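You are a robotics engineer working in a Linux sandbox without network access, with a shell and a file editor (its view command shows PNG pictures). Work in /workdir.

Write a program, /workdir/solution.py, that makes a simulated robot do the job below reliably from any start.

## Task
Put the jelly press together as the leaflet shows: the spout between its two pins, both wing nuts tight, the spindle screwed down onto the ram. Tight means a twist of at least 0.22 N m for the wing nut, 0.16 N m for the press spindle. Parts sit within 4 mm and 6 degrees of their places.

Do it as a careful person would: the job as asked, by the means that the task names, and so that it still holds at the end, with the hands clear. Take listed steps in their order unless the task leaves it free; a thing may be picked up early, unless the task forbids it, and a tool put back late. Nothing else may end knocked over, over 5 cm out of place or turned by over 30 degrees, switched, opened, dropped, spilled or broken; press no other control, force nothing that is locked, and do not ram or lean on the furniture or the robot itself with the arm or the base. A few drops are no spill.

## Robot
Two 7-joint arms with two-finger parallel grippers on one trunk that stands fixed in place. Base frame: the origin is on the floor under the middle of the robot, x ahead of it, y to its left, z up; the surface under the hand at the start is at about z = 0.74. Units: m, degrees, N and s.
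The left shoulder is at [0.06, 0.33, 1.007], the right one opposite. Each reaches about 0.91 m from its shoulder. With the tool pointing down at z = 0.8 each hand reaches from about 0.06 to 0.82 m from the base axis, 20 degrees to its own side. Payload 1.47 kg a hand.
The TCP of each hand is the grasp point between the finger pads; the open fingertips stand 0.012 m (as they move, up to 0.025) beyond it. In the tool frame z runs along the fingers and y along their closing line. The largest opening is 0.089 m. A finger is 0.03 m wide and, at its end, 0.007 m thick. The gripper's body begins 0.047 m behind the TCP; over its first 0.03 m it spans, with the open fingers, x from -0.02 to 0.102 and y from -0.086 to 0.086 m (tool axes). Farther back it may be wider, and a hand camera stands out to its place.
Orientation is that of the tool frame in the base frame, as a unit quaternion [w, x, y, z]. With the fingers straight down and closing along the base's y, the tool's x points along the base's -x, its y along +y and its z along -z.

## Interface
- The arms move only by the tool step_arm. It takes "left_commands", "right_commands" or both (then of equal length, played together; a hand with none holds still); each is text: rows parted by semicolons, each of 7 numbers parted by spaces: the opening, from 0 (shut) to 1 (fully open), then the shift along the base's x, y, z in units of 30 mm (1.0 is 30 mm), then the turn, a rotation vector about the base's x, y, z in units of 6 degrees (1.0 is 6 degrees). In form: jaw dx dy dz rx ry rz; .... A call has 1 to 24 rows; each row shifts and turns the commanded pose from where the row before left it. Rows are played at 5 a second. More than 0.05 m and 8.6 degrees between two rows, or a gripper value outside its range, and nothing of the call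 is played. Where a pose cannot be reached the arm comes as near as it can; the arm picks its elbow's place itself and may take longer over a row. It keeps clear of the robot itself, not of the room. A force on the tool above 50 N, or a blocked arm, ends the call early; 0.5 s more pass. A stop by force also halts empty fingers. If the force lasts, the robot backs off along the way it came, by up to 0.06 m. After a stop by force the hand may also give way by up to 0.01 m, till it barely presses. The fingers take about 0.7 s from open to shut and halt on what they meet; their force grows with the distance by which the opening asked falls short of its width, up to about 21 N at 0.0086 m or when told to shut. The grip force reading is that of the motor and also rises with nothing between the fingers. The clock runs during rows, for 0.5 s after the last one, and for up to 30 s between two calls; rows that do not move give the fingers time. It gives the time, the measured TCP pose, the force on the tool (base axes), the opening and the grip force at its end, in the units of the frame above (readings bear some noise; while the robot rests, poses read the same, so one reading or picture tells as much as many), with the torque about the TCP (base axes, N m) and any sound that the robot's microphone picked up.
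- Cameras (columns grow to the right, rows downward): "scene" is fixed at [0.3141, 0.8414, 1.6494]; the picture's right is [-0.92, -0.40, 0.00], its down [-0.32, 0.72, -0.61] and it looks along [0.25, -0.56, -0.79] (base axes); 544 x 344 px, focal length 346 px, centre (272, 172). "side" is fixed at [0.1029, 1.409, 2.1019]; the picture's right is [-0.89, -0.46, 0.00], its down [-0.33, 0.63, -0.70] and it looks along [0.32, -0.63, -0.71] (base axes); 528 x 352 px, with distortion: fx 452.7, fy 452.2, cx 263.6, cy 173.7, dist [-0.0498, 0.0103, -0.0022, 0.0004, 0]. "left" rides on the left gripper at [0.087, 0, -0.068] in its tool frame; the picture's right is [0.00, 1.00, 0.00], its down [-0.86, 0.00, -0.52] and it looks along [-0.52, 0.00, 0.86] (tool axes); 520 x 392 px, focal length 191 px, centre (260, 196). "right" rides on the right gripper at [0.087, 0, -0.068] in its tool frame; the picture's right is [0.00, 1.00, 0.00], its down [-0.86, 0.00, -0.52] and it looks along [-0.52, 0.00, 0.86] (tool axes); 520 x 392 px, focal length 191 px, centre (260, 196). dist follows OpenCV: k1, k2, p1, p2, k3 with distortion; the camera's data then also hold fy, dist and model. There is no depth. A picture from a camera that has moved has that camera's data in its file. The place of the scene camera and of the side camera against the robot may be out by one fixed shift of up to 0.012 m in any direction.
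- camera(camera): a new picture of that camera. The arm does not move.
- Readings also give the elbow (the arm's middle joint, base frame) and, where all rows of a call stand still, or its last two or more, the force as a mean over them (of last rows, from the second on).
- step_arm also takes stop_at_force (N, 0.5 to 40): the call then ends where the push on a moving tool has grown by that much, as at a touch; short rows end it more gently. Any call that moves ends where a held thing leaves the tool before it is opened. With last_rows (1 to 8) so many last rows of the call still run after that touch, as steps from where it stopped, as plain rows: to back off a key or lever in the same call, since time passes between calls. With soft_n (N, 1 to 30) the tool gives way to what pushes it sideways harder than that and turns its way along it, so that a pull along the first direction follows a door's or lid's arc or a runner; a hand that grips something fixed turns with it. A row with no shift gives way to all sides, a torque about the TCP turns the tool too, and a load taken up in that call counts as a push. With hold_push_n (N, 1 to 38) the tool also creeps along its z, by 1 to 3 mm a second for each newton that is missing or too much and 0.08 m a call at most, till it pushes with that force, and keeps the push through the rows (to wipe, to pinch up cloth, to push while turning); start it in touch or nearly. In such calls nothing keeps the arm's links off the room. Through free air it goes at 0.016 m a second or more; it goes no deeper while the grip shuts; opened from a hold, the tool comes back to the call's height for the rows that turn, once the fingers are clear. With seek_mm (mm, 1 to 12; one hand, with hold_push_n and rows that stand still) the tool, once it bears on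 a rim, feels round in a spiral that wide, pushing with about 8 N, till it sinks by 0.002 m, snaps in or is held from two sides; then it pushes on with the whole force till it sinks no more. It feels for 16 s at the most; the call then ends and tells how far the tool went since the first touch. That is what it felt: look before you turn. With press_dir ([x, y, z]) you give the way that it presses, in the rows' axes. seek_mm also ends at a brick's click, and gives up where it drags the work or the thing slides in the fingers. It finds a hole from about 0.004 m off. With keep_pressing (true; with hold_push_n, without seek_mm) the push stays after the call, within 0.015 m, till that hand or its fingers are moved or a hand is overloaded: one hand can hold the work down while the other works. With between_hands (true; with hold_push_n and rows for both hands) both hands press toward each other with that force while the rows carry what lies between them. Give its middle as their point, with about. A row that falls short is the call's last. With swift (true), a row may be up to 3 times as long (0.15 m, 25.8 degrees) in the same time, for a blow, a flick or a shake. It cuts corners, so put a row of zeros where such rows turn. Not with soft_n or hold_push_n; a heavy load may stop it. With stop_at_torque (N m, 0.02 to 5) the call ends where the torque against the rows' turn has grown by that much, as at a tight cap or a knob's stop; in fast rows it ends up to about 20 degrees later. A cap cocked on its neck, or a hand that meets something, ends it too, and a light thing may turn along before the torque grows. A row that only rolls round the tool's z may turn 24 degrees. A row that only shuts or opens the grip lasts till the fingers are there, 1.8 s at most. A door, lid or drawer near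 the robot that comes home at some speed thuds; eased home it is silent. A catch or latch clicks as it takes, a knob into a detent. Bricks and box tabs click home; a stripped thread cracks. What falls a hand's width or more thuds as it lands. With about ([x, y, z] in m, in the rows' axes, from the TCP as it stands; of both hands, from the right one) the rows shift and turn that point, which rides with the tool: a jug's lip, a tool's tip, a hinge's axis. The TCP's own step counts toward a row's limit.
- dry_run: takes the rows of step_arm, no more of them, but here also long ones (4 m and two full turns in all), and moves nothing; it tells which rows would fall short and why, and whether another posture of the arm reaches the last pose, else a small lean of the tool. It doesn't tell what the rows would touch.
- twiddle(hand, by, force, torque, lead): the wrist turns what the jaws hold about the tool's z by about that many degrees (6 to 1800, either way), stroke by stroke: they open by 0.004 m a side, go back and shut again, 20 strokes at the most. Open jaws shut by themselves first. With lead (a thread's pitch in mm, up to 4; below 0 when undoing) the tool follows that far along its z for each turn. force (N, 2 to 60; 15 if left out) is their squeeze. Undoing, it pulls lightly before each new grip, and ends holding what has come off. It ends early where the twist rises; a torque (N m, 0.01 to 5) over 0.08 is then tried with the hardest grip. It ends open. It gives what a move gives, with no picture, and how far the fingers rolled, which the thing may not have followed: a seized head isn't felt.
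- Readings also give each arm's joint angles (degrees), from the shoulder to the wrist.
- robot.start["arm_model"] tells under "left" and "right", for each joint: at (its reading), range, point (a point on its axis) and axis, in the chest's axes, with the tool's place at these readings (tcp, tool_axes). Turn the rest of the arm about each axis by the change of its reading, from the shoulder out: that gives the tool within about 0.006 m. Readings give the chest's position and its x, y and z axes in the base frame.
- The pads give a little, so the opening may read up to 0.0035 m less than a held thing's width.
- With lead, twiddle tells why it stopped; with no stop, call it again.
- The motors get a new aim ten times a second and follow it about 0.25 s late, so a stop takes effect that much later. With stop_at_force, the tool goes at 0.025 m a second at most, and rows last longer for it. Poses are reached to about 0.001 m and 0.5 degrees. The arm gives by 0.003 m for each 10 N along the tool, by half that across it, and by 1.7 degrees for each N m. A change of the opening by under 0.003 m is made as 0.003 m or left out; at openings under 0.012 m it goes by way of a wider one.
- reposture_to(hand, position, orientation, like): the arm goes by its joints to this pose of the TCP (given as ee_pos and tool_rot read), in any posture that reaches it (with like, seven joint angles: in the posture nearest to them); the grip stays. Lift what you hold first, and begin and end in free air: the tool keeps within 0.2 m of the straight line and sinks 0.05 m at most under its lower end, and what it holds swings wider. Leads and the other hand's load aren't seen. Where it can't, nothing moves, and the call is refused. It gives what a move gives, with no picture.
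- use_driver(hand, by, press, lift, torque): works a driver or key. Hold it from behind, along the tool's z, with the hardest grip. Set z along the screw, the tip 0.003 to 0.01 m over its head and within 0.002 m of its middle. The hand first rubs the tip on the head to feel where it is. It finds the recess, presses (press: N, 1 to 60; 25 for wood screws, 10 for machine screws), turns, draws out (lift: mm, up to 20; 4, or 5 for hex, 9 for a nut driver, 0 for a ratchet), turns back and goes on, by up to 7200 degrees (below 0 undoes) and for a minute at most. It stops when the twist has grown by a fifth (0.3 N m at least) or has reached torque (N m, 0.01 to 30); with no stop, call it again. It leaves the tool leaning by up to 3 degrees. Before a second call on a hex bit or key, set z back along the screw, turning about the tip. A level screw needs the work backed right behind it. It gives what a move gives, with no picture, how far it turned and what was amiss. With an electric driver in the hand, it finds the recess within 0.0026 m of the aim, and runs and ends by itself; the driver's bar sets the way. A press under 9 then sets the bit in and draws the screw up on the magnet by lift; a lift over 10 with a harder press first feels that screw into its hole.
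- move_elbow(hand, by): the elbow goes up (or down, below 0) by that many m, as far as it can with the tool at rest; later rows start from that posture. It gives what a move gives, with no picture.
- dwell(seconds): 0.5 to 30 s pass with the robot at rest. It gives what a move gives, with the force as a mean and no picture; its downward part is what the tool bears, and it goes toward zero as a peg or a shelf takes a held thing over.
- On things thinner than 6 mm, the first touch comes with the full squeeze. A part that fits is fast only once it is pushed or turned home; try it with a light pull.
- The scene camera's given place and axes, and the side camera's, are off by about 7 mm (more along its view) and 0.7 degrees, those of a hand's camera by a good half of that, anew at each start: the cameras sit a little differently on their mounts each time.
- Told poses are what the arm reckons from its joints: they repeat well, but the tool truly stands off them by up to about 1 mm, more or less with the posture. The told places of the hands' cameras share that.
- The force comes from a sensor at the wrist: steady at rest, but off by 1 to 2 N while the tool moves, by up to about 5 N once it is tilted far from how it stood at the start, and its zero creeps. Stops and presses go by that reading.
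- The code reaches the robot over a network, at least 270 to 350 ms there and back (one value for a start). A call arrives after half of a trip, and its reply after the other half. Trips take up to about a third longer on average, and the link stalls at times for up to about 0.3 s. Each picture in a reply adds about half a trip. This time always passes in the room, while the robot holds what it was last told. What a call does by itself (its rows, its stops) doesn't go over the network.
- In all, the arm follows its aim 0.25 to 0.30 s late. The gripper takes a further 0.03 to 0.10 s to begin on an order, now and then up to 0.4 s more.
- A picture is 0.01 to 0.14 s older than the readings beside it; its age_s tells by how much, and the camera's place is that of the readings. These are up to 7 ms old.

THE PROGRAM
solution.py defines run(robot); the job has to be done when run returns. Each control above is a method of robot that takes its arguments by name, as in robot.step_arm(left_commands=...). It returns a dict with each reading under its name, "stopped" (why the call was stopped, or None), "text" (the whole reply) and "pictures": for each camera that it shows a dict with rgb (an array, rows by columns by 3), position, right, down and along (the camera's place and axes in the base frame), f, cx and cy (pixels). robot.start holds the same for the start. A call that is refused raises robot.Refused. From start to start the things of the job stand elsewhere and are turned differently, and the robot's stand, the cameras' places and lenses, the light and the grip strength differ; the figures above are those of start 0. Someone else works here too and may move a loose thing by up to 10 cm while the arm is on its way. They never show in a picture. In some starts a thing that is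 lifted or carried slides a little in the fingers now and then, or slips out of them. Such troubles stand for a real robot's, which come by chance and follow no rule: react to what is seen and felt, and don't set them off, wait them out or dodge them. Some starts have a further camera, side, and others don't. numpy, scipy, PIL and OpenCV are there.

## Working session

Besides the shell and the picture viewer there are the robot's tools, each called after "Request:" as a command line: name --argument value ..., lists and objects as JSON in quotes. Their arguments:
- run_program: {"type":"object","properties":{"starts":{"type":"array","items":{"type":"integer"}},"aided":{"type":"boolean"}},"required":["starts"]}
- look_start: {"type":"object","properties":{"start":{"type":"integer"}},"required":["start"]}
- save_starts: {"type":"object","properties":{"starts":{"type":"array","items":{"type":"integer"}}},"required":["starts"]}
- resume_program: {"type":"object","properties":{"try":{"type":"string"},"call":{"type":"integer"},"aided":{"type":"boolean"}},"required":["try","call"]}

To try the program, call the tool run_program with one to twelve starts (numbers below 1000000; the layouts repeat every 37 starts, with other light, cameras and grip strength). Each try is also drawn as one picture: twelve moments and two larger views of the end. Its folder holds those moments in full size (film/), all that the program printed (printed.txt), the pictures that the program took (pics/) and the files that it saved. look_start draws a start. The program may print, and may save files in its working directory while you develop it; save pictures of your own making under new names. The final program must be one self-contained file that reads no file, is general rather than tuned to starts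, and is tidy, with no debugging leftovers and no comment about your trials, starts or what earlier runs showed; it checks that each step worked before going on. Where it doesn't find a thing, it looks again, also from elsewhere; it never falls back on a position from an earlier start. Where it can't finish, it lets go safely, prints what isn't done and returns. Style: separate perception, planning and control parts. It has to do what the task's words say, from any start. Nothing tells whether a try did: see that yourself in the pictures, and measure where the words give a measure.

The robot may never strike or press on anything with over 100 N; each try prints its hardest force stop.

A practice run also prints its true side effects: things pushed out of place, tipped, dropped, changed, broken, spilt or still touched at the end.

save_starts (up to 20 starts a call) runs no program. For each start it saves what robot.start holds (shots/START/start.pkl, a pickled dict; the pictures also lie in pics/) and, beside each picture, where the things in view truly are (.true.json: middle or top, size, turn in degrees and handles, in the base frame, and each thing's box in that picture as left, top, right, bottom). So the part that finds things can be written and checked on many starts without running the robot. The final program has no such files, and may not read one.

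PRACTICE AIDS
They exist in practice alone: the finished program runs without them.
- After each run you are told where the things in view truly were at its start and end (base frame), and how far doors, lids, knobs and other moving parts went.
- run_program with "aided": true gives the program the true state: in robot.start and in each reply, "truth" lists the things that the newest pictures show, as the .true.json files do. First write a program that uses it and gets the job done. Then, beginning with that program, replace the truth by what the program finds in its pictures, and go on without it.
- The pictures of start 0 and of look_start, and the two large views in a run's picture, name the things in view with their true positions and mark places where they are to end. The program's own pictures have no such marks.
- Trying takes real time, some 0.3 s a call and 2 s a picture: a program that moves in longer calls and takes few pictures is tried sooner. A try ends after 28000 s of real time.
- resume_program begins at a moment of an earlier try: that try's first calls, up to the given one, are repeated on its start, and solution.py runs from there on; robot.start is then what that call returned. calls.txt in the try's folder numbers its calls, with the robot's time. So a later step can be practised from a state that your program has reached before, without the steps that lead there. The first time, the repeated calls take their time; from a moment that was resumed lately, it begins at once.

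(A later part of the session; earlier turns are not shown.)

```bash
cd /workdir; cat sm.sh lg.sh ctx.sh off.py; for s in 319 328 322; do echo == $s; grep -n -A9 "TAKE .* spindle" runs/039_start$s/log.txt | grep -v "inhand" | cut -c1-210 | head -34; done
```

```text
#!/bin/bash
# sm.sh run [pattern]
for r in /workdir/runs/$1*; do echo "== $(basename $r) $(tail -1 $r/calls.txt)"; grep -E "${2:-SEATED|LOST|TROUBLE|MOVED|NOT CONF|RELAY|found nut}" $r/log.txt | sed 's/ [0-9]*s\]/]/; s/  */ /g; s/\[ /[/g' | python3 -c "
import sys,re
for l in sys.stdin: print(re.sub(r'(\d\.\d\d)\d+',r'\1',l.rstrip())[:${3:-120}])"; done
#!/bin/bash
# lg.sh run from to
awk -v a=$2 -v b=$3 '{n=substr($1,2)+0} n>=a && n<=b' $(ls -d /workdir/runs/$1* | head -1)/log.txt | sed 's/ [0-9]*s\]/]/; s/  */ /g; s/\[ /[/g' | cut -c1-${4:-170}
#!/bin/bash
# ctx.sh run pattern before after [nth] [width] [filter-out]
n=$(grep -E "$2" $(ls -d /workdir/runs/$1* | head -1)/log.txt | sed -n "${5:-1}p" | sed 's/\[\([0-9]*\) .*/\1/')
/workdir/lg.sh $1 $((n-$3)) $((n+$4)) 400 | grep -vE "relaxed|CHECKP${7:+|$7}" | sed "s/{'stop_at_force': \([0-9]*\)}/s\1/; s/stopped in row \([0-9]*\).*/STOP\1/; s/, / /g" | python3 -c "
import sys,re
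for l in sys.stdin: print(re.sub(r'(\d\.\d\d\d)\d+',r'\1',l.rstrip()).replace('-0. ','0 ').replace('0. ','0 ')[:${6:-125}])"
"""offline restore of a checkpoint"""
import os,sys
os.makedirs('/tmp/off',exist_ok=True); os.chdir('/tmp/off')
import glob
exec(''.join(open(f).read() for f in sorted(glob.glob('/workdir/src/*.py')))+open('/workdir/devtail.py').read())
def note(*a): print(" ".join("%.3f" % x if isinstance(x, float) else str(x) for x in a).replace("np.float64", "").replace("array", ""))
class Fake:
    Refused=Exception; start=None
def load(run,call):
    run=os.path.basename(sorted(glob.glob('/workdir/runs/%s*'%run))[0])
    return restore(Fake(),run,call)
== 319
1114:[837 129s] TAKE right spindle [ 0.91  -0.217  0.764] tilt 90 lean 45 width 0.015 opening 0.037
1115-[838 129s]    . r 22x[589.  360.6   0.   21.2 -42.9 -39.3]  p [ 889.6 -189.3 1076.1] F [0.2, -0.3, -1.3] T [0.01, -0.1, -0.02] w36.8 g0  
1116-[839 129s] confirm spindle 0.470 [-0.115  0.342  0.   ] 0.570 [-2.712  0.47   0.   ] [-0.     0.    -0.334]
1117-[840 130s]    . r 16x[   7.2    2.4 -250.7    0.1    0.1   -0.2]  p [ 897.3 -187.7  827.4] F [0.4, -0.4, -0.1] T [0.02, 0.0, 0.0] w36.8 g0  
1118-[841 130s] confirm spindle 0.560 [-0.079  0.324  0.   ] 0.560 [-0.071  0.362  0.   ] [-0.     0.     0.164]
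1119-[842 130s]    . r 3x[-0.5  0.5 -3.3  0.1  0.1 -0.2]  p [ 896.3 -186.9  824.7] F [0.1, -0.4, -0.2] T [0.03, -0.02, 0.0] w36.8 g0  
1120-[843 130s]    . r 7x[  0.5  -0.3 -24.3  -0.5   0.1   0.2] {'stop_at_force': 6} p [ 896.6 -187.1  800.7] F [0.1, -0.3, -0.1] T [0.0, -0.03, 0.0] w36.8 g0  
1121-[844 130s]    . r 3x[0. 0. 0. 0. 0. 0.]  p [ 896.6 -187.4  800.9] F [0.4, 0.8, 1.3] T [0.05, -0.02, -0.01] w15.9 g27  
1122-[845 130s]    . r 9x[ 0.  0. 30.  0.  0.  0.] {'stop_at_force': 8} p [ 896.6 -188.   829.8] F [0.6, -0.1, -1.5] T [-0.01, -0.01, -0.04] w15.9 g27  
--
1152:[865 136s] TAKE right spindle [ 0.782 -0.157  0.764] tilt 90 lean 35 width 0.048 opening 0.070
1153-[866 136s]    . r 9x[ 27.5  49.9   0.  -25.3 -25.5  28.4]  p [ 751.6 -139.1  981. ] F [0.1, 0.1, 0.0] T [-0.02, -0.02, -0.07] w69.9 g0  
1154-[867 136s] confirm spindle 0.580 [-0.62   0.033  0.   ] 0.590 [-0.988  0.017  0.   ] [-0.    -0.    -0.466]
1155-[868 136s]    . r 11x[  -0.2   -0.1 -157.2    0.     0.2   -0.1]  p [ 751.6 -139.7  823.8] F [0.3, -0.1, -0.3] T [-0.01, -0.01, -0.06] w69.9 g0  
1156-[869 136s] confirm spindle 0.430 [-0.235  0.094  0.   ] 0.450 [-0.61  -0.015  0.   ] [0.    0.    0.523]
1157-[870 136s]    . r 3x[-0.   0.5 -4.1 -0.  -0.3  0.1]  p [ 751.8 -138.8  819.8] F [0.3, 0.1, 0.1] T [-0.02, 0.02, -0.08] w69.9 g0  
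1158-[871 136s]    . r 10x[ -0.2  -0.4 -36.5   0.    0.1  -0. ] {'stop_at_force': 6} p [ 751.3 -140.4  783.1] F [0.3, -0.3, -0.2] T [0.0, 0.0, -0.05] w69.9 g0  
1159-[872 136s]    . r 3x[0. 0. 0. 0. 0. 0.]  p [ 751.3 -140.3  783.3] F [0.1, -0.2, -0.3] T [0.0, -0.03, -0.04] w53.9 g26  
1160-[873 136s]    . r 3x[0. 0. 0. 0. 0. 0.]  p [ 751.3 -140.3  783.3] F [0.2, -0.2, -0.3] T [-0.01, -0.03, -0.04] w69.9 g0  
1161-[874 136s]    . r 8x[ 0.   0.  40.3  0.   0.   0. ]  p [ 752.  -139.7  823.5] F [0.3, -0.3, -0.3] T [0.01, -0.02, -0.05] w69.9 g0  
--
1169:[881 137s] TAKE left spindle [ 0.782 -0.158  0.765] tilt 91 lean 51 width 0.048 opening 0.070
1170-[882 137s]    . l 22x[ 390.4 -608.8    0.    -7.5  -43.8    7.2]  p [ 689.8  -60.7 1080.4] F [-1.5, -0.7, 0.0] T [0.1, -0.2, 0.08] w69.6 g0  
1171-[883 137s]    . l 4x[ 55.2 -85.9  -0.4  -1.6  -6.5   0.8]  p [ 744.9 -145.7 1078.7] F [-1.7, -0.6, -0.2] T [0.1, -0.2, 0.09] w69.6 g0  
1172-[884 137s] confirm spindle 0.320 [-0.006  0.099  0.   ] 0.340 [-0.28   2.565  0.   ] [ 0.     0.    -2.889]
1173-[885 137s]    . l 15x[   1.6   -1.5 -237.1    0.1    0.2   -0. ]  p [ 746.4 -147.8  842.6] F [-1.5, -0.6, -0.2] T [0.09, -0.2, 0.08] w69.6 g0  
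1174-[886 138s] confirm spindle 0.540 [ 0.151 -0.03   0.   ] 0.580 [0.58 0.82 0.  ] [-0.    -0.    -0.165]
1175-[887 138s]    . l 3x[ 0.9  1.4 -5.   0.1  0.3 -0.2]  p [ 747.5 -146.1  837.4] F [-1.7, -0.6, 0.0] T [0.1, -0.19, 0.1] w69.6 g0  
1176-[888 138s]    . l 14x[ -0.3  -0.3 -55.5  -0.   -0.3  -0.2] {'stop_at_force': 6} p [ 747.7 -146.1  782.3] F [-1.6, -0.6, 0.1] T [0.09, -0.16, 0.09] w69.6 g0  
1177-[889 138s]    . l 3x[0. 0. 0. 0. 0. 0.]  p [ 747.7 -146.   782.4] F [-1.5, -0.5, 0.3] T [0.09, -0.15, 0.09] w48.7 g27  
1178-[890 138s]    . l 9x[ 0.  0. 30.  0.  0.  0.] {'stop_at_force': 8} p [ 747.5 -145.8  812.3] F [-1.7, -0.8, -1.0] T [0.11, -0.18, 0.12] w48.7 g27  
== 328
1128:[855 136s] TAKE left spindle [ 0.772 -0.142  0.764] tilt 91 lean 55 width 0.048 opening 0.056
1129-[856 136s]    . l 21x[ 103.9 -265.6   20.   -33.6  -55.1  -64.9]  p [ 754.9 -110.6 1007.8] F [0.1, -0.7, 1.0] T [0.17, 0.07, 0.06] w55.2 g0  
1130-[857 136s] confirm spindle 0.640 [0.004 1.045 0.   ] 0.670 [0.148 1.505 0.   ] [-0.    -0.     0.513]
1131-[858 136s]    . l 13x[   0.3    1.6 -183.    -0.3    0.2    0.1]  p [ 755.9 -108.1  824.5] F [-0.2, -0.9, 1.0] T [0.18, 0.05, 0.11] w55.2 g0  
1132-[859 136s] confirm spindle 0.520 [0.05  0.131 0.   ] 0.550 [-0.128  0.37   0.   ] [-0.   -0.    0.26]
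1133-[860 136s]    . l 3x[ 0.  -0.9 -3.2  0.2 -0.   0.1]  p [ 756.2 -109.4  821.4] F [0.1, -1.0, 1.1] T [0.19, 0.09, 0.08] w55.2 g0  
1134-[861 136s]    . l 10x[ -0.3   0.4 -39.7   0.2  -0.    0.2] {'stop_at_force': 6} p [ 756.  -108.7  781. ] F [-0.3, -0.7, 0.7] T [0.12, 0.05, 0.08] w55.2 g0  
1135-[862 136s]    . l 3x[0. 0. 0. 0. 0. 0.]  p [ 756.  -108.5  781.1] F [0.0, -0.7, 0.9] T [0.14, 0.06, 0.07] w54.0 g28  
1136-[863 136s]    . l 3x[0. 0. 0. 0. 0. 0.]  p [ 756.  -108.5  781.1] F [0.0, -0.6, 0.7] T [0.14, 0.06, 0.07] w56.1 g0  
1137-[864 136s]    . l 8x[ 0.   0.  43.5  0.   0.   0. ]  p [ 755.9 -109.   825.4] F [0.3, -0.8, 0.9] T [0.18, 0.08, 0.05] w56.1 g0  
--
1158:[880 138s] TAKE left spindle [ 0.773 -0.141  0.764] tilt 90 lean 55 width 0.052 opening 0.060
1159-[881 138s]    . l 22x[ 416.6 -601.5    0.   -42.7  -27.2   -9.8]  p [ 717.5  -50.8 1080.3] F [0.1, -0.6, 0.7] T [0.14, 0.06, 0.05] w60.0 g0  
1160-[882 138s]    . l 3x[ 39.9 -58.   -0.1  -3.8  -3.1  -0.7]  p [ 757.1 -108.8 1079.9] F [0.0, -0.7, 0.7] T [0.13, 0.06, 0.07] w60.0 g0  
1161-[883 138s] confirm spindle 0.660 [0.011 0.38  0.   ] 0.660 [0.052 0.526 0.   ] [ 0.    -0.    -0.068]
1162-[884 138s]    . l 16x[   0.2    0.4 -256.2   -0.1    0.1   -0.2]  p [ 757.6 -108.2  823.7] F [0.3, -0.6, 0.9] T [0.15, 0.08, 0.04] w60.0 g0  
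1163-[885 138s] confirm spindle 0.570 [-0.079  0.21   0.   ] 0.580 [-0.154  0.298  0.   ] [-0.     0.     0.378]
1164-[886 138s]    . l 3x[-0.8  0.2 -3.6  0.3 -0.1  0.4]  p [ 756.6 -108.4  821. ] F [0.1, -0.6, 0.8] T [0.14, 0.05, 0.05] w60.0 g0  
1165-[887 138s]    . l 11x[  0.2   0.4 -44.   -0.1   0.1   0. ] {'stop_at_force': 6} p [ 756.8 -108.6  776.9] F [0.0, -0.6, 0.9] T [0.15, 0.06, 0.06] w60.0 g0  
1166-[888 138s]    . l 3x[0. 0. 0. 0. 0. 0.]  p [ 756.8 -108.7  777.2] F [-0.5, -0.5, 2.7] T [0.16, 0.04, 0.07] w54.0 g27  
1167-[889 138s]    . l 9x[ 0.  0. 30.  0.  0.  0.] {'stop_at_force': 8} p [ 756.4 -108.4  806.9] F [0.2, -0.8, -0.1] T [0.18, 0.08, 0.05] w54.0 g28  
--
1270:[963 148s] TAKE left spindle [ 0.771 -0.138  0.757] tilt 74 lean 55 width 0.052 opening 0.060
1271-[964 148s]    . l 22x[  88.9 -357.5    0.   -23.   -55.2  -91.9]  p [747.7 -73.6 980.9] F [-0.5, -0.7, 0.5] T [0.14, 0.0, 0.11] w59.7 g0  
1272-[965 148s]    . l 4x[  8.4 -32.9  -0.6  -1.2 -18.  -13.1]  p [ 755.7 -105.9  979.9] F [-0.4, -0.7, 0.4] T [0.12, 0.01, 0.11] w59.7 g0  
1273-[966 148s] confirm spindle 0.610 [-0.211  0.565  0.   ] 0.610 [-0.308  0.803  0.   ] [0.    0.    0.258]
1274-[967 148s]    . l 11x[   0.3   -0.6 -153.5   -0.    -0.3   -0.2]  p [ 756.  -105.9  826.2] F [-0.4, -1.0, 0.7] T [0.17, 0.01, 0.11] w59.7 g0  
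1275-[968 148s] confirm spindle 0.560 [-0.134  0.022  0.   ] 0.560 [-0.156  0.036  0.   ] [0.   0.   0.48]
1276-[969 148s]    . l 3x[-0.2 -0.5 -3.6 -0.   0.1  0.1]  p [ 755.6 -106.9  822.3] F [-0.2, -0.7, 0.6] T [0.14, 0.02, 0.09] w59.7 g0  
1277-[970 148s]    . l 11x[  0.2   0.5 -44.    0.1   0.1  -0. ] {'stop_at_force': 6} p [ 756.  -106.4  778. ] F [-0.4, -0.9, 0.7] T [0.17, 0.02, 0.13] w59.7 g0  
1278-[971 148s]    . l 3x[0. 0. 0. 0. 0. 0.]  p [ 756.  -105.8  778.3] F [-0.3, -0.5, 0.6] T [0.15, 0.02, 0.1] w54.0 g28  
1279-[972 148s]    . l 9x[ 0.  0. 30.  0.  0.  0.] {'stop_at_force': 8} p [ 755.5 -106.1  807.7] F [-0.3, -0.6, -0.3] T [0.16, 0.04, 0.09] w54.0 g28  
== 322
1021:[764 103s] TAKE right spindle [ 0.731 -0.142  0.757] tilt 74 lean 20 width 0.048 opening 0.070
1022-[765 103s]    . r 19x[ 375.6  362.8    0.    14.    26.  -123.2]  p [ 676.4 -187.4 1080.8] F [0.2, -0.3, 0.0] T [0.06, 0.04, 0.02] w69.5 g0  
1023-[766 103s] confirm spindle 0.500 [-0.365 -0.217  0.   ] 0.500 [-0.459 -0.295  0.   ] [-0.    -0.    -0.268]
1024-[767 103s]    . r 16x[  66.3   15.6 -255.1    0.    -0.2   -0.2]  p [ 742.4 -172.5  825.7] F [0.5, -0.5, -0.4] T [0.09, 0.1, 0.04] w69.5 g0  
1025-[768 103s] confirm spindle 0.530 [-0.167  0.493  0.   ] 0.550 [-0.41   0.789  0.   ] [ 0.    -0.     0.196]
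1026-[769 103s]    . r 3x[-0.3  0.9 -4.6 -0.3  0.1  0.2]  p [ 742.8 -171.4  821. ] F [0.5, -0.5, -0.1] T [0.08, 0.08, 0.03] w69.5 g0  
1027-[770 103s]    . r 10x[ -0.7  -0.2 -36.9  -0.    0.   -0.2] {'stop_at_force': 6} p [ 742.  -171.6  784.2] F [0.3, -0.3, -0.2] T [0.06, 0.06, 0.03] w69.5 g0  
1028-[771 103s]    . r 3x[0. 0. 0. 0. 0. 0.]  p [ 742.1 -171.5  785. ] F [0.4, -0.4, -0.3] T [0.08, 0.08, 0.04] w54.7 g28  
1029-[772 103s]    . r 3x[0. 0. 0. 0. 0. 0.]  p [ 742.1 -171.5  785. ] F [0.4, -0.4, -0.2] T [0.07, 0.08, 0.03] w69.9 g0  
1030-[773 103s]    . r 8x[ 0.   0.  40.9  0.   0.   0. ]  p [ 741.8 -171.6  825.1] F [0.2, -0.6, -0.5] T [0.11, 0.04, 0.02] w69.9 g0  
--
1041:[781 105s] TAKE right spindle [ 0.73  -0.143  0.756] tilt 73 lean 20 width 0.048 opening 0.070
1042-[782 105s]    . r 22x[   6.3  -28.9    0.     9.    21.2 -155.7]  p [ 716.4 -163.3  980.5] F [0.3, 0.1, -0.1] T [0.0, 0.05, 0.02] w69.9 g0  
1043-[783 105s]    . r 11x[  4.3 -12.6   0.4   1.5  22.3 -71.5]  p [ 720.3 -176.5  981. ] F [0.4, 0.1, -0.6] T [0.02, 0.08, 0.03] w69.9 g0  
1044-[784 105s] confirm spindle 0.530 [ 0.056 -0.112  0.   ] 0.530 [ 0.066 -0.139  0.   ] [-0.    -0.    -0.001]
1045-[785 105s]    . r 11x[  21.6    4.2 -156.2    0.2    0.3    0.1]  p [ 741.6 -171.6  824.9] F [0.5, -0.2, -0.3] T [0.05, 0.08, 0.04] w69.9 g0  
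1046-[786 105s] confirm spindle 0.510 [-0.09   0.445  0.   ] 0.540 [-0.114  1.151  0.   ] [-0.    -0.    -0.387]
1047-[787 105s]    . r 3x[ 0.1  0.2 -4.3 -0.2 -0.   0.1]  p [ 742.  -171.7  821.4] F [0.3, 0.1, -0.5] T [0.02, 0.05, 0.03] w69.9 g0  
1048-[788 105s]    . r 10x[ -0.3   0.3 -37.9   0.1  -0.4  -0.4] {'stop_at_force': 6} p [ 742.1 -171.9  783.8] F [0.2, -0.1, -0.2] T [0.03, 0.05, 0.03] w69.9 g0  
1049-[789 105s]    . r 3x[0. 0. 0. 0. 0. 0.]  p [ 742.1 -172.   783.9] F [0.3, 0.0, -0.4] T [0.03, 0.05, 0.04] w55.1 g28  
1050-[790 105s]    . r 3x[0. 0. 0. 0. 0. 0.]  p [ 742.1 -171.9  783.9] F [0.4, 0.0, -0.3] T [0.03, 0.07, 0.04] w70.3 g0  
--
1059:[797 106s] TAKE right spindle [ 0.73  -0.142  0.756] tilt 73 lean 20 width 0.048 opening 0.070
1060-[798 106s]    . r 22x[   6.4  -29.5    0.     8.8   21.1 -156. ]  p [ 717.5 -162.8  980.1] F [0.1, -0.3, -0.2] T [0.05, 0.03, 0.02] w69.9 g0  
1061-[799 106s]    . r 11x[  3.4 -13.1   0.7   1.2  22.5 -71.6]  p [ 720.8 -176.4  981.6] F [0.3, -0.1, -0.1] T [0.03, 0.06, 0.03] w69.9 g0  
1062-[800 106s] confirm spindle 0.540 [-0.073 -0.17   0.   ] 0.540 [-0.162 -0.245  0.   ] [0.    0.    0.434]
1063-[801 106s]    . r 11x[  21.3    3.9 -156.5    0.1   -0.3    0.1]  p [ 742.3 -172.6  824.5] F [0.1, 0.0, -0.3] T [0.02, 0.03, 0.02] w69.9 g0  
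1064-[802 107s] confirm spindle 0.530 [-0.223  0.405  0.   ] 0.550 [-0.61   0.563  0.   ] [-0.    -0.     0.572]
1065-[803 107s]    . r 3x[-0.3  1.  -3.5  0.  -0.  -0.1]  p [ 742.1 -171.1  821.1] F [0.3, -0.2, -0.5] T [0.06, 0.06, 0.04] w69.9 g0  
1066-[804 107s]    . r 10x[ -0.1  -0.5 -37.1   0.   -0.   -0.1] {'stop_at_force': 6} p [ 742.3 -172.5  784.4] F [0.2, 0.0, -0.3] T [0.03, 0.05, 0.03] w69.9 g0  
1067-[805 107s]    . r 3x[0. 0. 0. 0. 0. 0.]  p [ 742.3 -172.6  784.6] F [0.3, 0.0, -0.2] T [0.01, 0.04, 0.03] w55.1 g28  
1068-[806 107s]    . r 3x[0. 0. 0. 0. 0. 0.]  p [ 742.3 -172.5  784.6] F [0.2, 0.1, -0.2] T [0.01, 0.04, 0.03] w69.9 g0  
--
1077:[813 108s] TAKE right spindle [ 0.73  -0.142  0.756] tilt 73 lean 20 width 0.048 opening 0.070
```

```bash
cd /workdir; cat src/e_search.py
```

```text
# =============================================================================================
# Perception: searching for parts
# =============================================================================================

# How many there are of a kind; its paints; how many turns about its z leave it the same (0 if it
# is round); the turns in which it rests on a flat top; the least merit at which it is believed.
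Kind = namedtuple("Kind", "count paints symmetry rests least")
UPRIGHT = np.zeros(3)
KINDS = {
    "stand": Kind(1, ("green",), 1, (UPRIGHT,), 0.25),
    "yoke": Kind(1, ("green",), 2, (UPRIGHT,), 0.25),
    "ring": Kind(1, ("grey", "black"), 9, (UPRIGHT,), 0.25),
    "rack": Kind(1, ("walnut",), 2, (UPRIGHT,), 0.25),
    "board": Kind(1, ("walnut",), 1, (UPRIGHT,), 0.25),
    "hoop": Kind(1, ("red",), 9, (UPRIGHT,), 0.25),
    "pan": Kind(1, ("white",), 1, (UPRIGHT,), 0.17),
    "stave": Kind(9, ("oak",), 2, (UPRIGHT, X * 90 * DEG, Y * 90 * DEG), 0.37),
    "ram": Kind(1, ("walnut", "oak"), 0, (UPRIGHT, X * 111 * DEG), 0.25),
    "spindle": Kind(1, ("black", "grey"), 6, (X * 90 * DEG,), 0.25),
    "washer": Kind(2, ("white", "grey"), 0, (UPRIGHT,), 0.45),
    "nut": Kind(2, ("speck",), 2, (UPRIGHT, X * 98 * DEG), 0.36),
}
SPINDLE_SEAT = shift(95 * MM, 0, 11 * MM)     # in the frame of the board


def bears(thing):
    """Whether other things may lie on a thing."""
    return thing.kind in ("rack", "board") or (thing.fitted and thing.kind in ("stand", "pan", "ring"))


def resting(shape, vector):
    """The pose in which a turned body rests on z = 0 with its middle over the origin."""
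    pose = turn(vector)
    x, y, _ = carry(pose, shape.middle)
    return shift(-x, -y, -carry(pose, shape.corners)[:, 2].min()) @ pose if norm(vector) else pose


def rests_of(thing):
    """The poses in which a thing rests on z = 0, each with the like side up that is nearest up."""
    count = KINDS[thing.kind].symmetry or 72
    return [max((resting(thing.shape, vector) @ turn(Z * 2 * np.pi * k / count)
                 for k in range(count)), key=lambda rest: rest[2, :3] @ thing.pose[2, :3])
            for vector in KINDS[thing.kind].rests]


def best_views(views, point, count):
    showing = [view for view in views if view.shows(point + 0.02 * np.array([X, Y, -X, -Y])).any()]
    return sorted(showing, key=lambda view: norm(view.eye - point))[:count]


def evidence(views, images, masks, cells, levels, cell):
    """For a stack of level grids, the mean over the views of what they show at each cell."""
    sums = np.zeros((levels, *cells.shape[:2], 2), np.float32)
    for view, image, mask in zip(views, images, masks):
        pair = np.dstack([image, np.ones_like(image)]) * (mask == 0)[..., None]
        weight = (view.project(cells)[1] > 0.05) * (0.4 / norm(cells - view.eye)) ** 2
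        weight = np.repeat(weight[..., None], 2, -1).astype(np.float32)
        lens = np.array([[view.focal, 0, view.centre[0]], [0, view.focal, view.centre[1]],
                         [0, 0, 1]]) @ view.pose[:3, :3].T
        for level in range(levels):
            plane = np.c_[cell * Y, cell * X, cells[0, 0] + level * cell * Z - view.eye]
            sums[level] += weight * cv2.warpPerspective(
                pair, lens @ plane, cells.shape[1::-1],
                flags=cv2.INTER_LINEAR | cv2.WARP_INVERSE_MAP)
    return sums[..., 0] / (sums[..., 1] + 0.3)


def probes_of(thing, cell):
    """Points just inside a thing's edges, which count for it, and beside it, which count against."""
    shape = thing.shape
    outward = unit(shape.edges.first + shape.edges.second)
    inner, outer = (shape.edges.points + k * outward for k in (-0.6 * cell, 1.6 * cell))
    inner = carry(thing.pose, inner[shape.distance(inner) < 0.3 * MM])
    outer = carry(thing.pose, outer[shape.distance(outer) > cell])
    outer = outer[thing.entry(outer + 0.2 * Z, outer - 0.2 * Z) == 1]
    count = int(np.clip(shape.radius / MM * 1.5, 50, 200))
    inner, outer = (p[np.linspace(0, len(p) - 1, count).astype(int)] for p in (inner, outer))
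    return np.vstack([inner, outer]), np.repeat([1, -0.7], count).astype(np.float32) / count


def likely_poses(kind, views, known, region):
    """Poses within a convex region at which the kind's paints fill its model, best first."""
    shape, (count, paints, symmetry, rests, _) = SHAPES[kind], KINDS[kind]
    cell = 4 * MM if shape.radius > 0.03 else 2.5 * MM
    cells = grid(region.min(0) - shape.radius - 0.04, region.max(0) + shape.radius + 0.04, cell)
    masked = [thing for thing in known if not bears(thing) or KINDS[thing.kind].paints[0] in paints]
    top = 0.02 + max(carry(resting(shape, vector), shape.corners)[:, 2].max() for vector in rests)
    images = (np.maximum(view.paint(paints), 0.3 * (kind != "nut") * (1 - view.paint(["table"])))
              for view in views)
    volume = evidence(views, images, [view.covered(masked) | view.hand for view in views],
                      cells, int(top / cell) + 2, cell)
    inside = depth_inside(region, cells) > 0
    nearest = ndimage.distance_transform_edt((volume.max(0) < 0.35) | ~inside) * cell
    hollow = max(shape.distance(shape.middle[None])[0], 0)
    middles = np.argwhere(inside & (nearest < hollow + 3 * cell))
    if not len(middles):
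        return []
    feet = cells[tuple(middles.T)]
    feet[:, 2] = ground_under(known, feet)
    strides = np.array(volume.strides)[[1, 2, 0]] // volume.itemsize
    starts = np.c_[middles, np.round((feet[:, 2] - TABLE) / cell)].astype(int) @ strides
    found = []
    for vector in rests:
        rest = resting(shape, vector)
        probes, weights = probes_of(Thing(kind, rest), cell)
        period = 2 * np.pi / (1 if norm(vector) else symmetry or np.inf)
        steps = max(1, int(np.ceil(period / min(20 * DEG, 1.6 * cell / shape.radius))))
        for k in range(steps):
            spin = turn(Z * period * k / steps)
            spots = np.round(carry(spin, probes) / cell).astype(int)
            spots[:, 2] = np.clip(spots[:, 2], 0, len(volume) - 1)
            scores = sum(weight * volume.take(starts + offset, mode="clip")
                         for weight, offset in zip(weights, spots @ strides))
            for _ in range(count + 6):
                i = scores.argmax()
                if scores[i] < 0.08:
                    break
                found.append((scores[i], shift(*feet[i]) @ spin @ rest))
                scores[np.abs(middles - middles[i]).max(1) * cell < 0.016] = 0
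    return [pose for _, pose in sorted(found, key=lambda pair: -pair[0])]


@lru_cache(maxsize=None)
def all_turns(kind, step=15 * DEG):
    """Rotations that cover every way in which a part may have come to lie."""
    turns, period = [], 2 * np.pi / (KINDS[kind].symmetry or np.inf)
    most_tilt = np.pi if norm(KINDS[kind].rests[-1]) else np.pi / 2
    for tilt in np.arange(0, most_tilt + step / 2, step):
        bearings, rolls = (max(1, round(arc / step)) for arc in (2 * np.pi * np.sin(tilt), period))
        turns += [turn(heading(2 * np.pi * i / bearings) * tilt) @ turn(Z * period * k / rolls)
                  for i in range(bearings) for k in range(rolls)]
    return np.array(turns)


def edge_maps(view, pixels, size, hidden, bins):
    """For some directions, how strong an edge runs across each near some pixels of a size."""
    smooth = cv2.GaussianBlur(view.rgb, (0, 0), max(0.6, 0.25 * size))
    light = (0.15 + smooth.mean(-1, keepdims=True)) * 4 / max(1, 0.4 * size)
    dx, dy = (cv2.Sobel(smooth, cv2.CV_32F, k, 1 - k) / light for k in (1, 0))
    angles = np.arange(bins, dtype=np.float32) * np.float32(np.pi / bins)
    across = np.array([norm(np.cos(angle) * dx + np.sin(angle) * dy) for angle in angles])
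    strength = np.maximum(across - np.roll(across, bins // 2, 0), 0) ** 2
    strength = np.where(hidden, np.float32(0.15), strength / (strength + np.float32(0.06)))
    return np.array([view.sample(cv2.GaussianBlur(each, (0, 0), 0.6 * size), pixels)
                     for each in strength])


def tumbled_poses(kind, views, known, centre, count, half=16, reach=8, bins=8):
    """Poses near a centre, turned any way, at which the model's edges best meet the pictures'."""
    shape, turns = SHAPES[kind], all_turns(kind)
    cell, side = shape.radius / (half - 2), 2 * half + 1
    some = np.linspace(0, len(shape.edges.points) - 1, 400).astype(int)
    edges = Edges(*(column[some] for column in shape.edges))
    points, along, first, second = (
        (vectors @ turns[:, :3, :3].transpose(0, 2, 1)).astype(np.float32)
        for vectors in (edges.points - shape.middle, *edges[1:4]))
    offsets = box(*[range(-reach, reach + 1)] * 3) / MM
    offsets = cell * offsets[norm(offsets) < reach]
    scores = np.zeros((len(turns), len(offsets)), np.float32)
    for view in views:
        middle, slopes = view.project(centre)[0], view.slopes(centre[None])[0]
        size = cell * np.linalg.norm(slopes, 2)
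        facing = [np.sum(n * (view.eye - centre - points), -1) > 0 for n in (first, second)]
        shown = np.nonzero((facing[0] != facing[1]) | (facing[0] & edges.sharp))
        spots = (view.project(centre + points[shown])[0] - middle) / size
        spots = np.clip(spots.round().astype(int) + half, 0, side - 1)
        way = along[shown] @ slopes.T
        way = np.round(np.arctan2(way[:, 0], -way[:, 1]) * bins / np.pi).astype(int) % bins
        templates = sparse.csr_matrix(
            (1 / np.bincount(shown[0])[shown[0]], (shown[0], (way * side + spots[:, 0]) * side + spots[:, 1])),
            (len(turns), bins * side ** 2), np.float32)
        span = (-half - reach, -half - reach), (half + reach + 1, half + reach + 1)
        before = [thing for thing in known if not bears(thing)
                  and norm(thing.middle - view.eye) < norm(centre - view.eye) - shape.radius]
        maps = edge_maps(view, middle + size * grid(*span, 1)[..., :2], size,
                         view.covered(before) | view.hand, bins)
        windows = np.lib.stride_tricks.sliding_window_view(maps, (2 * reach + 1,) * 2, (1, 2))
        shifts = np.round(offsets @ slopes.T / size).astype(int) + reach
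        scores += (templates @ windows.reshape(bins * side ** 2, -1))[:, shifts @ (2 * reach + 1, 1)]
    poses = []
    for i in np.argsort(-scores.max(1))[:20 * count]:
        pose = shift(*centre + offsets[scores[i].argmax()]) @ turns[i] @ shift(*-shape.middle)
        if len(poses) < count and all(apart(pose, other)[1] > 20 * DEG for other in poses):
            poses.append(pose)
    return poses


def paint_share(thing, views, others):
    """The share of the thing's expected surface that shows its paints."""
    faces, normals = (column[:300] for column in thing.shape.faces)
    points, normals = carry(thing.pose, faces), normals @ thing.pose[:3, :3].T
    marks = [np.zeros(3)]
    for view in views:
        front = points[np.sum(unit(view.eye - points) * normals, 1) > 0.3]
        shown = front[view.shows(front, [other for other in others if other is not thing])]
        marks.append(view.paint(KINDS[thing.kind].paints, view.project(shown)[0]))
    return np.concatenate(marks).mean()


def exposure(thing, views, others):
    """The largest share of a thing that any one of the views would show."""
    points = carry(thing.pose, thing.shape.faces.points[:60])
    others = [other for other in others if other is not thing]
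    return max((view.shows(points, others).mean() for view in views
                if norm(view.eye - thing.middle) < 0.35 + 6 * thing.shape.radius), default=0)


def merit(thing, views, others):
    return edge_support(thing, views, others)[0] * np.sqrt(paint_share(thing, views, others))


def pin_marks(stand, views, others):
    """How much the places of the stand's pins stand out from its plate in some pictures."""
    pins, marks = prism(PINS, 34, 39), [np.zeros(1)]
    points = np.array([carry(stand.pose @ turn(Z * angle * DEG), pins) for angle in (0, 6, -6)])
    for view in views:
        on, left, right = view.sample(view.rgb, view.project(points)[0], cv2.INTER_CUBIC)
        mark = np.minimum(norm(on - left), norm(on - right)) / (0.15 + (left + right).mean(-1) / 2)
        marks.append((mark / (mark + 0.3))[view.shows(points, others).all(0)])
    return np.concatenate(marks).mean()


def lying(thing):
    return tilt_of(thing.pose) > 5 * DEG


def freedom(thing):
    """How a loose thing may be moved in a fit to pictures from several sides."""
    if lying(thing):
        return LOOSE
    return (FLAT if KINDS[thing.kind].symmetry else ROUND) + UPWARD * (thing.pose[2, 3] > TABLE + MM)


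def hovering(thing, others):
    """How far a thing is believed to be over what lies under it."""
    cloud = thing.cloud[::max(1, len(thing.shape.cloud) // 600)]
    near = [other for other in others if other is not thing and other.kind != "clutter"
            and norm(other.middle - thing.middle) < other.shape.radius + thing.shape.radius + 0.2]
    starts, ends = cloud + 4 * MM * Z, cloud * (1, 1, 0) + (TABLE - 0.01) * Z
    shares = np.min([np.ones(len(cloud))] + [other.entry(starts, ends) for other in near], 0)
    gaps = np.minimum(shares * (starts - ends)[:, 2] - 4 * MM, cloud[:, 2] - TABLE)
    return gaps[shares > 0].min(initial=1)


def settle(thing, others):
    """Bring a tumbled thing into a rest that it is close to, and down on what is under it."""
    for rest in rests_of(thing):
        up = thing.pose[:3, :3] @ rest[2, :3]
        if up[2] > np.cos(min(2.5 * MM / thing.shape.radius, 6 * DEG)):
            thing.pose = turned_about(thing.middle, np.cross(up, Z)) @ thing.pose
    gap = hovering(thing, others)
    if abs(gap) < 3.5 * MM:
        thing.pose = raised(thing.pose, -gap)


def set_down(thing):
    """The pose on the table into which a thing falls that is let go close to one of its rests."""
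    rest = max(rests_of(thing), key=lambda rest: rest[2, :3] @ thing.pose[2, :3])
    return place(*thing.middle[:2], TABLE, yaw_of(thing.pose @ inverse(rest))) @ rest


def overlap(first, second):
    if norm(first.middle - second.middle) > first.shape.radius + second.shape.radius:
        return False
    points = carry(inverse(second.pose) @ first.pose, first.shape.faces.points[:60])
    near, share = (-1.5 * MM, 0.08) if bears(second) or second.fitted else (1.5 * MM, 0.25)
    return np.mean(second.shape.distance(points) < near) > share


def best_fit(rivals, views, others, spread=None, reaches=(4, 2.8, 2, 1.4, 1, 1)):
    """Of some rival beliefs, each fitted to the pictures, the one with most merit; and that."""
    for rival in rivals:
        fit([rival], [freedom(rival) if spread is None else spread], views, others, reaches)
    return max(((rival, merit(rival, views, others)) for rival in rivals), key=lambda pair: pair[1])


def polish(thing, views, others):
    """Refit a thing from nearby poses for as long as that helps; tell its merit."""
    symmetry, extent = KINDS[thing.kind].symmetry, norm(thing.shape.corners[:, :2]).max()
    slide, swing = min(0.012, extent / 4), min(0.012 / extent, 15 * DEG)
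    moves = [shift(*way * slide) for way in (X, -X, Y, -Y)]
    if thing.shape.high[0] > 2 * thing.shape.high[1]:
        moves += [shift(2.2 * slide), shift(-2.2 * slide)]
    moves += [turn(Z * angle) for angle in (swing, -swing, np.pi)[:(0, 3, 2)[min(symmetry, 2)]]]
    views, others = best_views(views, thing.middle, 6), [o for o in others if o is not thing]
    best, tried = -1, [np.eye(4)]
    for _ in range(1 if lying(thing) else 4):
        rival, value = best_fit([thing.moved(thing.pose @ move) for move in tried], views, others,
                                reaches=(2.8, 2, 1.4, 1, 1))
        if value < best + 0.01:
            break
        best, thing.pose, tried = value, rival.pose, moves
    return best


def identify(rivals, views, others, may_tumble):
    """What best explains the pictures round some rival beliefs, and its merit."""
    kind, least = rivals[0].kind, KINDS[rivals[0].kind].least
    views = best_views(views, rivals[0].middle, 6)
    best, value = best_fit(rivals, views, others)
    if 0.5 * least < value < 0.55:
        value = polish(best, views, others)
    if may_tumble and views and (lying(best) or value < least + 0.15):
        centre = best.middle if value > least else rivals[0].middle
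        tumbled = [Thing(kind, pose) for pose in tumbled_poses(kind, views[:4], others, centre, 3)]
        other, more = best_fit(tumbled, views, others, LOOSE / 2, (2.8, 2.8, 2, 2, 1.4, 1.4, 1, 1))
        if more > value + 0.02 and abs(hovering(other, others)) < 6 * MM:
            best, value = other, more
    settle(best, others)
    return best, value * min(1, exposure(best, views, others) / 0.6) ** 2


def search(kind, views, known, region, wanted, hints=(), may_tumble=True):
    """The likeliest further things of a kind, each fitted to the pictures, with their merits."""
    shape, least, found = SHAPES[kind], KINDS[kind].least, []
    poses = [*hints] + [board.pose @ SPINDLE_SEAT @ turn(Z * k * 30 * DEG) for board in known
                        for k in (0, 1) if (board.kind, kind) == ("board", "spindle")]
    poses += likely_poses(kind, views, known, region)
    distinct = (9 if KINDS[kind].symmetry == 9 else 25) * DEG
    for _ in range(wanted + len(hints) + (10 if shape.radius < 0.03 else 6)):
        if not poses or sum(value > least + 0.1 for _, value in found) >= wanted:
            break
        middle = carry(poses[0], shape.middle)
        near = [norm(carry(pose, shape.middle) - middle) < 0.02 for pose in poses]
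        rivals = []
        for pose in itertools.compress(poses, near):
            if len(rivals) < 5 and all(apart(pose, other.pose)[1] > distinct for other in rivals):
                rivals.append(Thing(kind, pose))
        others = known + [thing for thing, value in found if value > least]
        best, value = identify(rivals, views, others, may_tumble)
        poses = [pose for pose, gone in zip(poses, near)
                 if not gone and not (value > least and overlap(Thing(kind, pose), best))]
        twins = [pair for pair in found if pair[1] < value and overlap(best, pair[0])]
        if not any(overlap(best, other) for other in others if other not in dict(twins)):
            found = [pair for pair in found if pair not in twins] + [(best, value)]
    return sorted(found, key=lambda pair: -pair[1])
```

```bash
cd /workdir; for r in runs/03[6-9]*; do grep -B2 "is not where it was" $r/log.txt | grep -A1 "confirm" | grep confirm | sed "s|^|$(basename $r) |" | awk '{printf "%s %s %s %s ", $1,$2,$5,$6; n=split($0,a,"]"); print a[3]}' | cut -c1-70; done | head -70
```

```text
036_start223 [73 ring 0.030  0.030 [-0.07   0.586  0.   
036_start223 [352 stave 0.220  0.240 [-1.096  0.773  0.   
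036_start241 [359 stave 0.180  0.220 [0.446 1.579 0.193
036_start241 [416 stave 0.220  0.240 [ 0.266  0.234 -0.106
038_start270 [71 ring 0.040  0.040 [-0.051 -0.089  0.   
038_start291 [460 yoke 0.040  0.040 [0.179 0.038 0.   
038_start295 [43 pan 0.020  0.020 [0.328 0.317 0.   
039_start310 [68 ring 0.020  0.020 [0.012 0.307 0.   
039_start319 [44 pan 0.030  0.030 [ 0.376 -0.256  0.   
039_start323 [41 pan 0.040  0.050 [0.4   0.568 0.   
039_start323 [201 stave 0.190  0.200 [-2.021 -0.806  0.   
039_start323 [502 stave 0.150  0.160 [-1.914 -0.544  0.   
039_start328 [168 stave 0.180  0.180 [ 0.091 -0.129  0.   
039_start330 [66 ring 0.030  0.030 [-0.024 -0.249  0.   
```

```bash
cd /workdir; cat src/f_route.py src/d_map.py
```

```text
# =============================================================================================
# Planning: reach, clearance and routes
# =============================================================================================

LONGEST_ARM = 0.642       # from shoulder to wrist, with the elbow still a little bent
FLANGE = 0.247            # from the TCP back to the level of the wrist joint
WRIST_OFFSET = 0.076      # from the tool's axis to the wrist joint
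ROW_SHIFT, ROW_TURN = 0.035, 8 * DEG
OVER_LOOSE_THINGS = TABLE + 0.115
BERTH = 0.02              # clearance kept while crossing the table

Load = namedtuple("Load", "shape pose")               # a held part; its pose is in the tool's frame
Route = namedtuple("Route", "across down joints")


class Chain:
    """The joints of one arm."""

    def __init__(self, model, chest):
        self.zero, self.limits = np.radians(model["at"]), np.radians(model["range"])
        self.points = carry(chest, model["point"])
        self.axes = unit(np.array(model["axis"]) @ chest[:3, :3].T)
        self.shoulder = self.points[0]
        self.tool = chest @ shift(*model["tcp"])
        self.tool[:3, :3] = chest[:3, :3] @ np.array(model["tool_axes"]).T
        quarter, half = (np.array([turned_about(p, a * angle)
                                   for p, a in zip(self.points, self.axes)])
                         for angle in (np.pi / 2, np.pi))
        self.fixed = (np.eye(4) + half) / 2
        self.cosine, self.sine = np.eye(4) - self.fixed, quarter - self.fixed

    def forward(self, joints):
        """The tool's pose, and a point and the direction of each joint's axis."""
        angles = (joints - self.zero)[:, None, None]
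        frames = np.array(list(itertools.accumulate(
            self.fixed + np.cos(angles) * self.cosine + np.sin(angles) * self.sine, np.matmul)))
        points, axes = (np.einsum("nij,nj->ni", frames[:, :3, :3], v)
                        for v in (self.points, self.axes))
        return frames[-1] @ self.tool, points + frames[:, :3, 3], axes

    def solve(self, joints, tool, moving=np.ones(7), rounds=12):
        """The joints that the least motion leads to for this pose, or None."""
        for _ in range(rounds):
            now, points, axes = self.forward(joints)
            error = np.r_[origin(tool) - origin(now), turn_vector(tool @ inverse(now))]
            if norm(error) < 1e-3:
                inside = np.all(np.abs(joints - self.limits.mean(1))
                                < np.ptp(self.limits, axis=1) / 2 - 3 * DEG)
                return joints if inside else None
            slopes = np.hstack([np.cross(axes, origin(now) - points), axes]) * moving[:, None]
            step = slopes @ np.linalg.solve(slopes.T @ slopes + 1e-4 * np.eye(6), error)
            joints = joints + step * min(1, 0.3 / np.abs(step).max())
        return None

    def elbow_up(self, tool):
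        """The joints for a pose with the upper arm not rolled, or None."""
        guess = np.radians([0, 10, 0, 100, 0, 90, 0])
        guess[0] = azimuth(origin(tool) - self.shoulder) * self.axes[0, 2]
        return self.solve(guess, tool, np.arange(7) != 2, 40)

    def stretch(self, tools):
        """About how far the wrist stands from the shoulder at each pose."""
        axis = tools[..., :3, 2]
        back = self.shoulder - tools[..., :3, 3] + FLANGE * axis
        along = np.sum(back * axis, -1)
        return np.hypot(along, norm(back - along[..., None] * axis) - WRIST_OFFSET)

    def wrist_angle(self, tools):
        """About how far the last joint is turned from the middle of its range at each pose."""
        side, axis = tools[..., :3, 0], tools[..., :3, 2]
        level = side + (axis - Z) * side[..., 2:] / (1.0001 - axis[..., 2:])
        out = tools[..., :3, 3] - self.shoulder
        return wrap(np.arctan2(level[..., 1], level[..., 0]) - np.arctan2(out[..., 1], out[..., 0]))

    def effort(self, tools):
        """How awkward each pose is for the arm; infinite if it is out of reach."""
        lean, stretch, wrist = lean_of(tools), self.stretch(tools), abs(self.wrist_angle(tools))
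        cost = lean + 10 * np.maximum(stretch - 0.61, 0) + np.maximum(wrist - 125 * DEG, 0)
        return np.where((lean < 58 * DEG) & (stretch < LONGEST_ARM) & (wrist < 155 * DEG),
                        cost, np.inf)

    def pulled_in(self, tool):
        """The pose, drawn level toward the shoulder till it is within reach."""
        inward = unit((self.shoulder - origin(tool)) * (1, 1, 0))
        for _ in range(20):
            excess = self.stretch(tool) - LONGEST_ARM
            if excess < 0.1 * MM:
                break
            tool = shift(*inward * excess) @ tool
        return tool

    def balls(self, joints):
        """Middles of balls that cover the links; the first ones cover the column."""
        tool, points, axes = self.forward(joints)
        bones = [self.shoulder - 0.26 * Z, *points[[0, 2, 3, 4]],
                 origin(tool) - FLANGE * tool[:3, 2]]
        bulge = points[4] + 0.04 * np.sign(self.shoulder[1]) * axes[5]
        housing = [bulge, bulge + 0.05 * unit(points[3] - points[4])]
        return np.vstack([np.linspace(a, b, n) for a, b, n in
                          zip(bones, bones[1:], (7, 7, 2, 9, 3))] + housing)


class Room:
    """What a moving hand must keep clear of: points on things, and balls on the robot."""

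    LINK = 0.06

    def __init__(self, points, robot_balls=()):
        self.points = np.reshape(points, (-1, 3))
        self.balls = np.reshape(robot_balls, (-1, 3))
        self.tree = cKDTree(self.points)

    def gap(self, shape, pose, enough=BERTH):
        """The clearance of a body from the things, the table aside."""
        near = self.tree.query_ball_point(carry(pose, shape.middle), shape.radius + enough,
                                          return_sorted=False)
        gap = shape.gap(carry(inverse(pose), self.points[near]), enough)
        return min(gap, shape.gap(carry(inverse(pose), self.balls), enough + self.LINK) - self.LINK)

    def hand_gap(self, tool, opening, load=None, enough=BERTH):
        gap = self.gap(gripper(opening), tool, enough)
        return min(gap, self.gap(load.shape, tool @ load.pose, enough)) if load else gap

    def links_clear(self, balls):
        """Whether an arm's moving links are clear of the table, the things and the robot."""
        balls = balls[14:]
        others = norm(balls[:, None] - self.balls[7:]).min(initial=1) - 2 * self.LINK
        things = self.tree.query(balls, distance_upper_bound=0.1)[0].min() - self.LINK
        return min(others, things, balls[:, 2].min() - self.LINK - TABLE) > 0.005


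def lowest(tool, opening, load=None):
    """The height of the lowest point of a hand and what it holds."""
    low = carry(tool, gripper(opening).corners)[:, 2].min()
    return min(low, carry(tool @ load.pose, load.shape.corners)[:, 2].min()) if load else low


def glide(start, end, spin=None, when=(0, 1), step=ROW_SHIFT):
    """Tool poses along a line, turning by spin about the vertical over a part of the way."""
    (yaw, lean), (last_yaw, last_lean) = yaw_and_lean(start), yaw_and_lean(end)
    spin = wrap(last_yaw - yaw) if spin is None else spin
    moves = norm(origin(end) - origin(start)) / step
    turns = 1.05 * np.hypot(spin, norm(last_lean - lean)) / ROW_TURN
    knots = np.unique([0, *when, 1])
    poses = []
    for a, b in zip(knots, knots[1:]):
        count = max(moves * (b - a), turns if a == when[0] else 0, 1e-6)
        for t in np.linspace(a, b, int(np.ceil(count)) + 1)[1:]:
            share = np.interp(t, when, (0, 1))
            poses.append(tool_pose(origin(start) + t * (origin(end) - origin(start)),
                                   yaw + share * spin, lean + share * (last_lean - lean)))
    return poses


def follow(chain, joints, poses, room):
    """The joints at the end of a way, or None if the arm can't go it."""
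    for pose in poses:
        joints = chain.solve(joints, pose)
        if joints is None or not room.links_clear(chain.balls(joints)):
            return None
    return joints


def find_route(chain, joints, start, goal, room, opening, load=None):
    """A route that leads up, across and down to the goal; or None."""
    def column(foot, height):
        line = glide(foot, raised(foot, height - foot[2, 3]), step=0.02)
        return [foot] + [chain.pulled_in(pose) for pose in line]

    def clear(poses, margin):
        return all(room.hand_gap(pose, opening, load, margin + MM) >= margin for pose in poses)

    margins = [min(most, room.hand_gap(end, opening, load) - slack)
               for end, most, slack in ((start, 0, 2 * MM), (goal, 3 * MM, 0.7 * MM))]
    base = max(end[2, 3] + max(0, OVER_LOOSE_THINGS - lowest(end, opening, load))
               for end in (start, goal))
    spin = wrap(yaw_and_lean(goal)[0] - yaw_and_lean(start)[0])
    for height in base + np.array([0, 0.02, 0.045, 0.07, 0.1, 0.14, 0.18, 0.23]):
        up, down = column(start, height), column(goal, height)[::-1]
        if not (clear(up, margins[0]) and clear(down, margins[1])):
            continue
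        for way, when in itertools.product((spin, spin - np.copysign(2 * np.pi, spin)),
                                           ((0, 1), (0.5, 1), (0, 0.5))):
            across = [chain.pulled_in(pose) for pose in glide(up[-1], down[0], way, when)]
            if min(lowest(pose, opening, load) for pose in across) < OVER_LOOSE_THINGS - 0.01:
                continue
            if clear(across, BERTH - MM):
                end = follow(chain, joints, up[1:] + across + down[1:], room)
                if end is not None:
                    return Route(up[1:] + across, down[1:], end)
    return None


# =============================================================================================
# Perception: the table, and what stands on it besides the parts
# =============================================================================================


def grid(low, high, cell, z=TABLE):
    """Points of a level grid; the first index runs along x and the second along y."""
    xs, ys = (np.arange(a, b, cell) for a, b in zip(low[:2], high[:2]))
    return np.stack(np.broadcast_arrays(xs[:, None], ys, z), -1)


def depth_inside(outline, points):
    """How far points lie inside a convex outline; negative outside it."""
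    sides = ConvexHull(outline).equations
    return -(np.asarray(points)[..., :2] @ sides[:, :2].T + sides[:, 2]).max(-1)


def grown(outline, margin):
    around = np.reshape(outline, (-1, 1, 2)) + polygon(margin, 8)
    return cv2.convexHull(around.reshape(-1, 2).astype(np.float32))[:, 0]


def table_outline(views):
    """The rectangle round the largest level patch that has the table's colour."""
    cells = grid((-0.3, -1.3), (1.3, 1.3), 0.01)
    votes, seen = np.zeros((2, *cells.shape[:2]))
    for view in views:
        pixels, distance = view.project(cells)[0], norm(cells - view.eye)
        glare = view.sample(view.rgb, pixels).min(-1) > 0.93
        weight = (view.shows(cells) & ~glare & (distance < 1.1)) / distance ** 2
        votes += weight * (view.paint(["table"], pixels) > 0.5)
        seen += weight
    patch = ndimage.binary_opening(votes > 0.45 * seen, np.ones((3, 3)))
    labels, count = ndimage.label(ndimage.binary_dilation(patch, iterations=3))
    if not count:
        return None
    largest = patch & (labels == np.bincount(labels[patch]).argmax())
    return cv2.boxPoints(cv2.minAreaRect(cells[largest][:, :2].astype(np.float32)))


def find_clutter(views, things, *regions, cell=0.01):
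    """Convex things round whatever hides the table from every side and is no known thing."""
    cells = grid(regions[-1].min(0), regions[-1].max(0), cell)
    known = [view.covered(things, 2) for view in views]

    def see_through(points):
        clear, blocked = np.zeros((2, *points.shape[:-1]))
        for view, mask in zip(views, known):
            pixels = view.project(points)[0]
            counts = (view.shows(points) & (norm(points - view.eye) < 0.8)
                      & (view.sample(view.rgb, pixels).min(-1) < 0.93))
            table = view.paint(["table"], pixels) > 0.5
            clear += counts & table
            blocked += counts & ~table & (view.sample(mask, pixels, cv2.INTER_NEAREST) == 0)
        return clear, blocked

    clear, blocked = see_through(cells)
    footprint = (blocked >= 2) & (clear <= 0.15 * blocked)
    footprint &= np.all([depth_inside(region, cells) > cell for region in regions], 0)
    footprint = ndimage.binary_opening(footprint, np.ones((2, 2)))
    labels, count = ndimage.label(footprint, np.ones((3, 3)))
    room = ndimage.distance_transform_edt(footprint) * cell
    clutter = []
    for patch in (labels == k + 1 for k in range(count)):
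        heights = np.arange(0, min(0.3, 6 * room[patch].max()), cell)
        columns = cells[patch][:, None] + heights[:, None] * Z
        clear, blocked = see_through(columns)
        solid = columns[np.minimum.accumulate((clear <= 0.15 * blocked), axis=1)]
        corners = (solid[:, None] + box((-6, 6), (-6, 6), (0, 10))).reshape(-1, 3)
        shape = Shape([corners[ConvexHull(corners).vertices]], 6 * MM)
        clutter.append(Thing("clutter", np.eye(4), shape))
    return clutter
```

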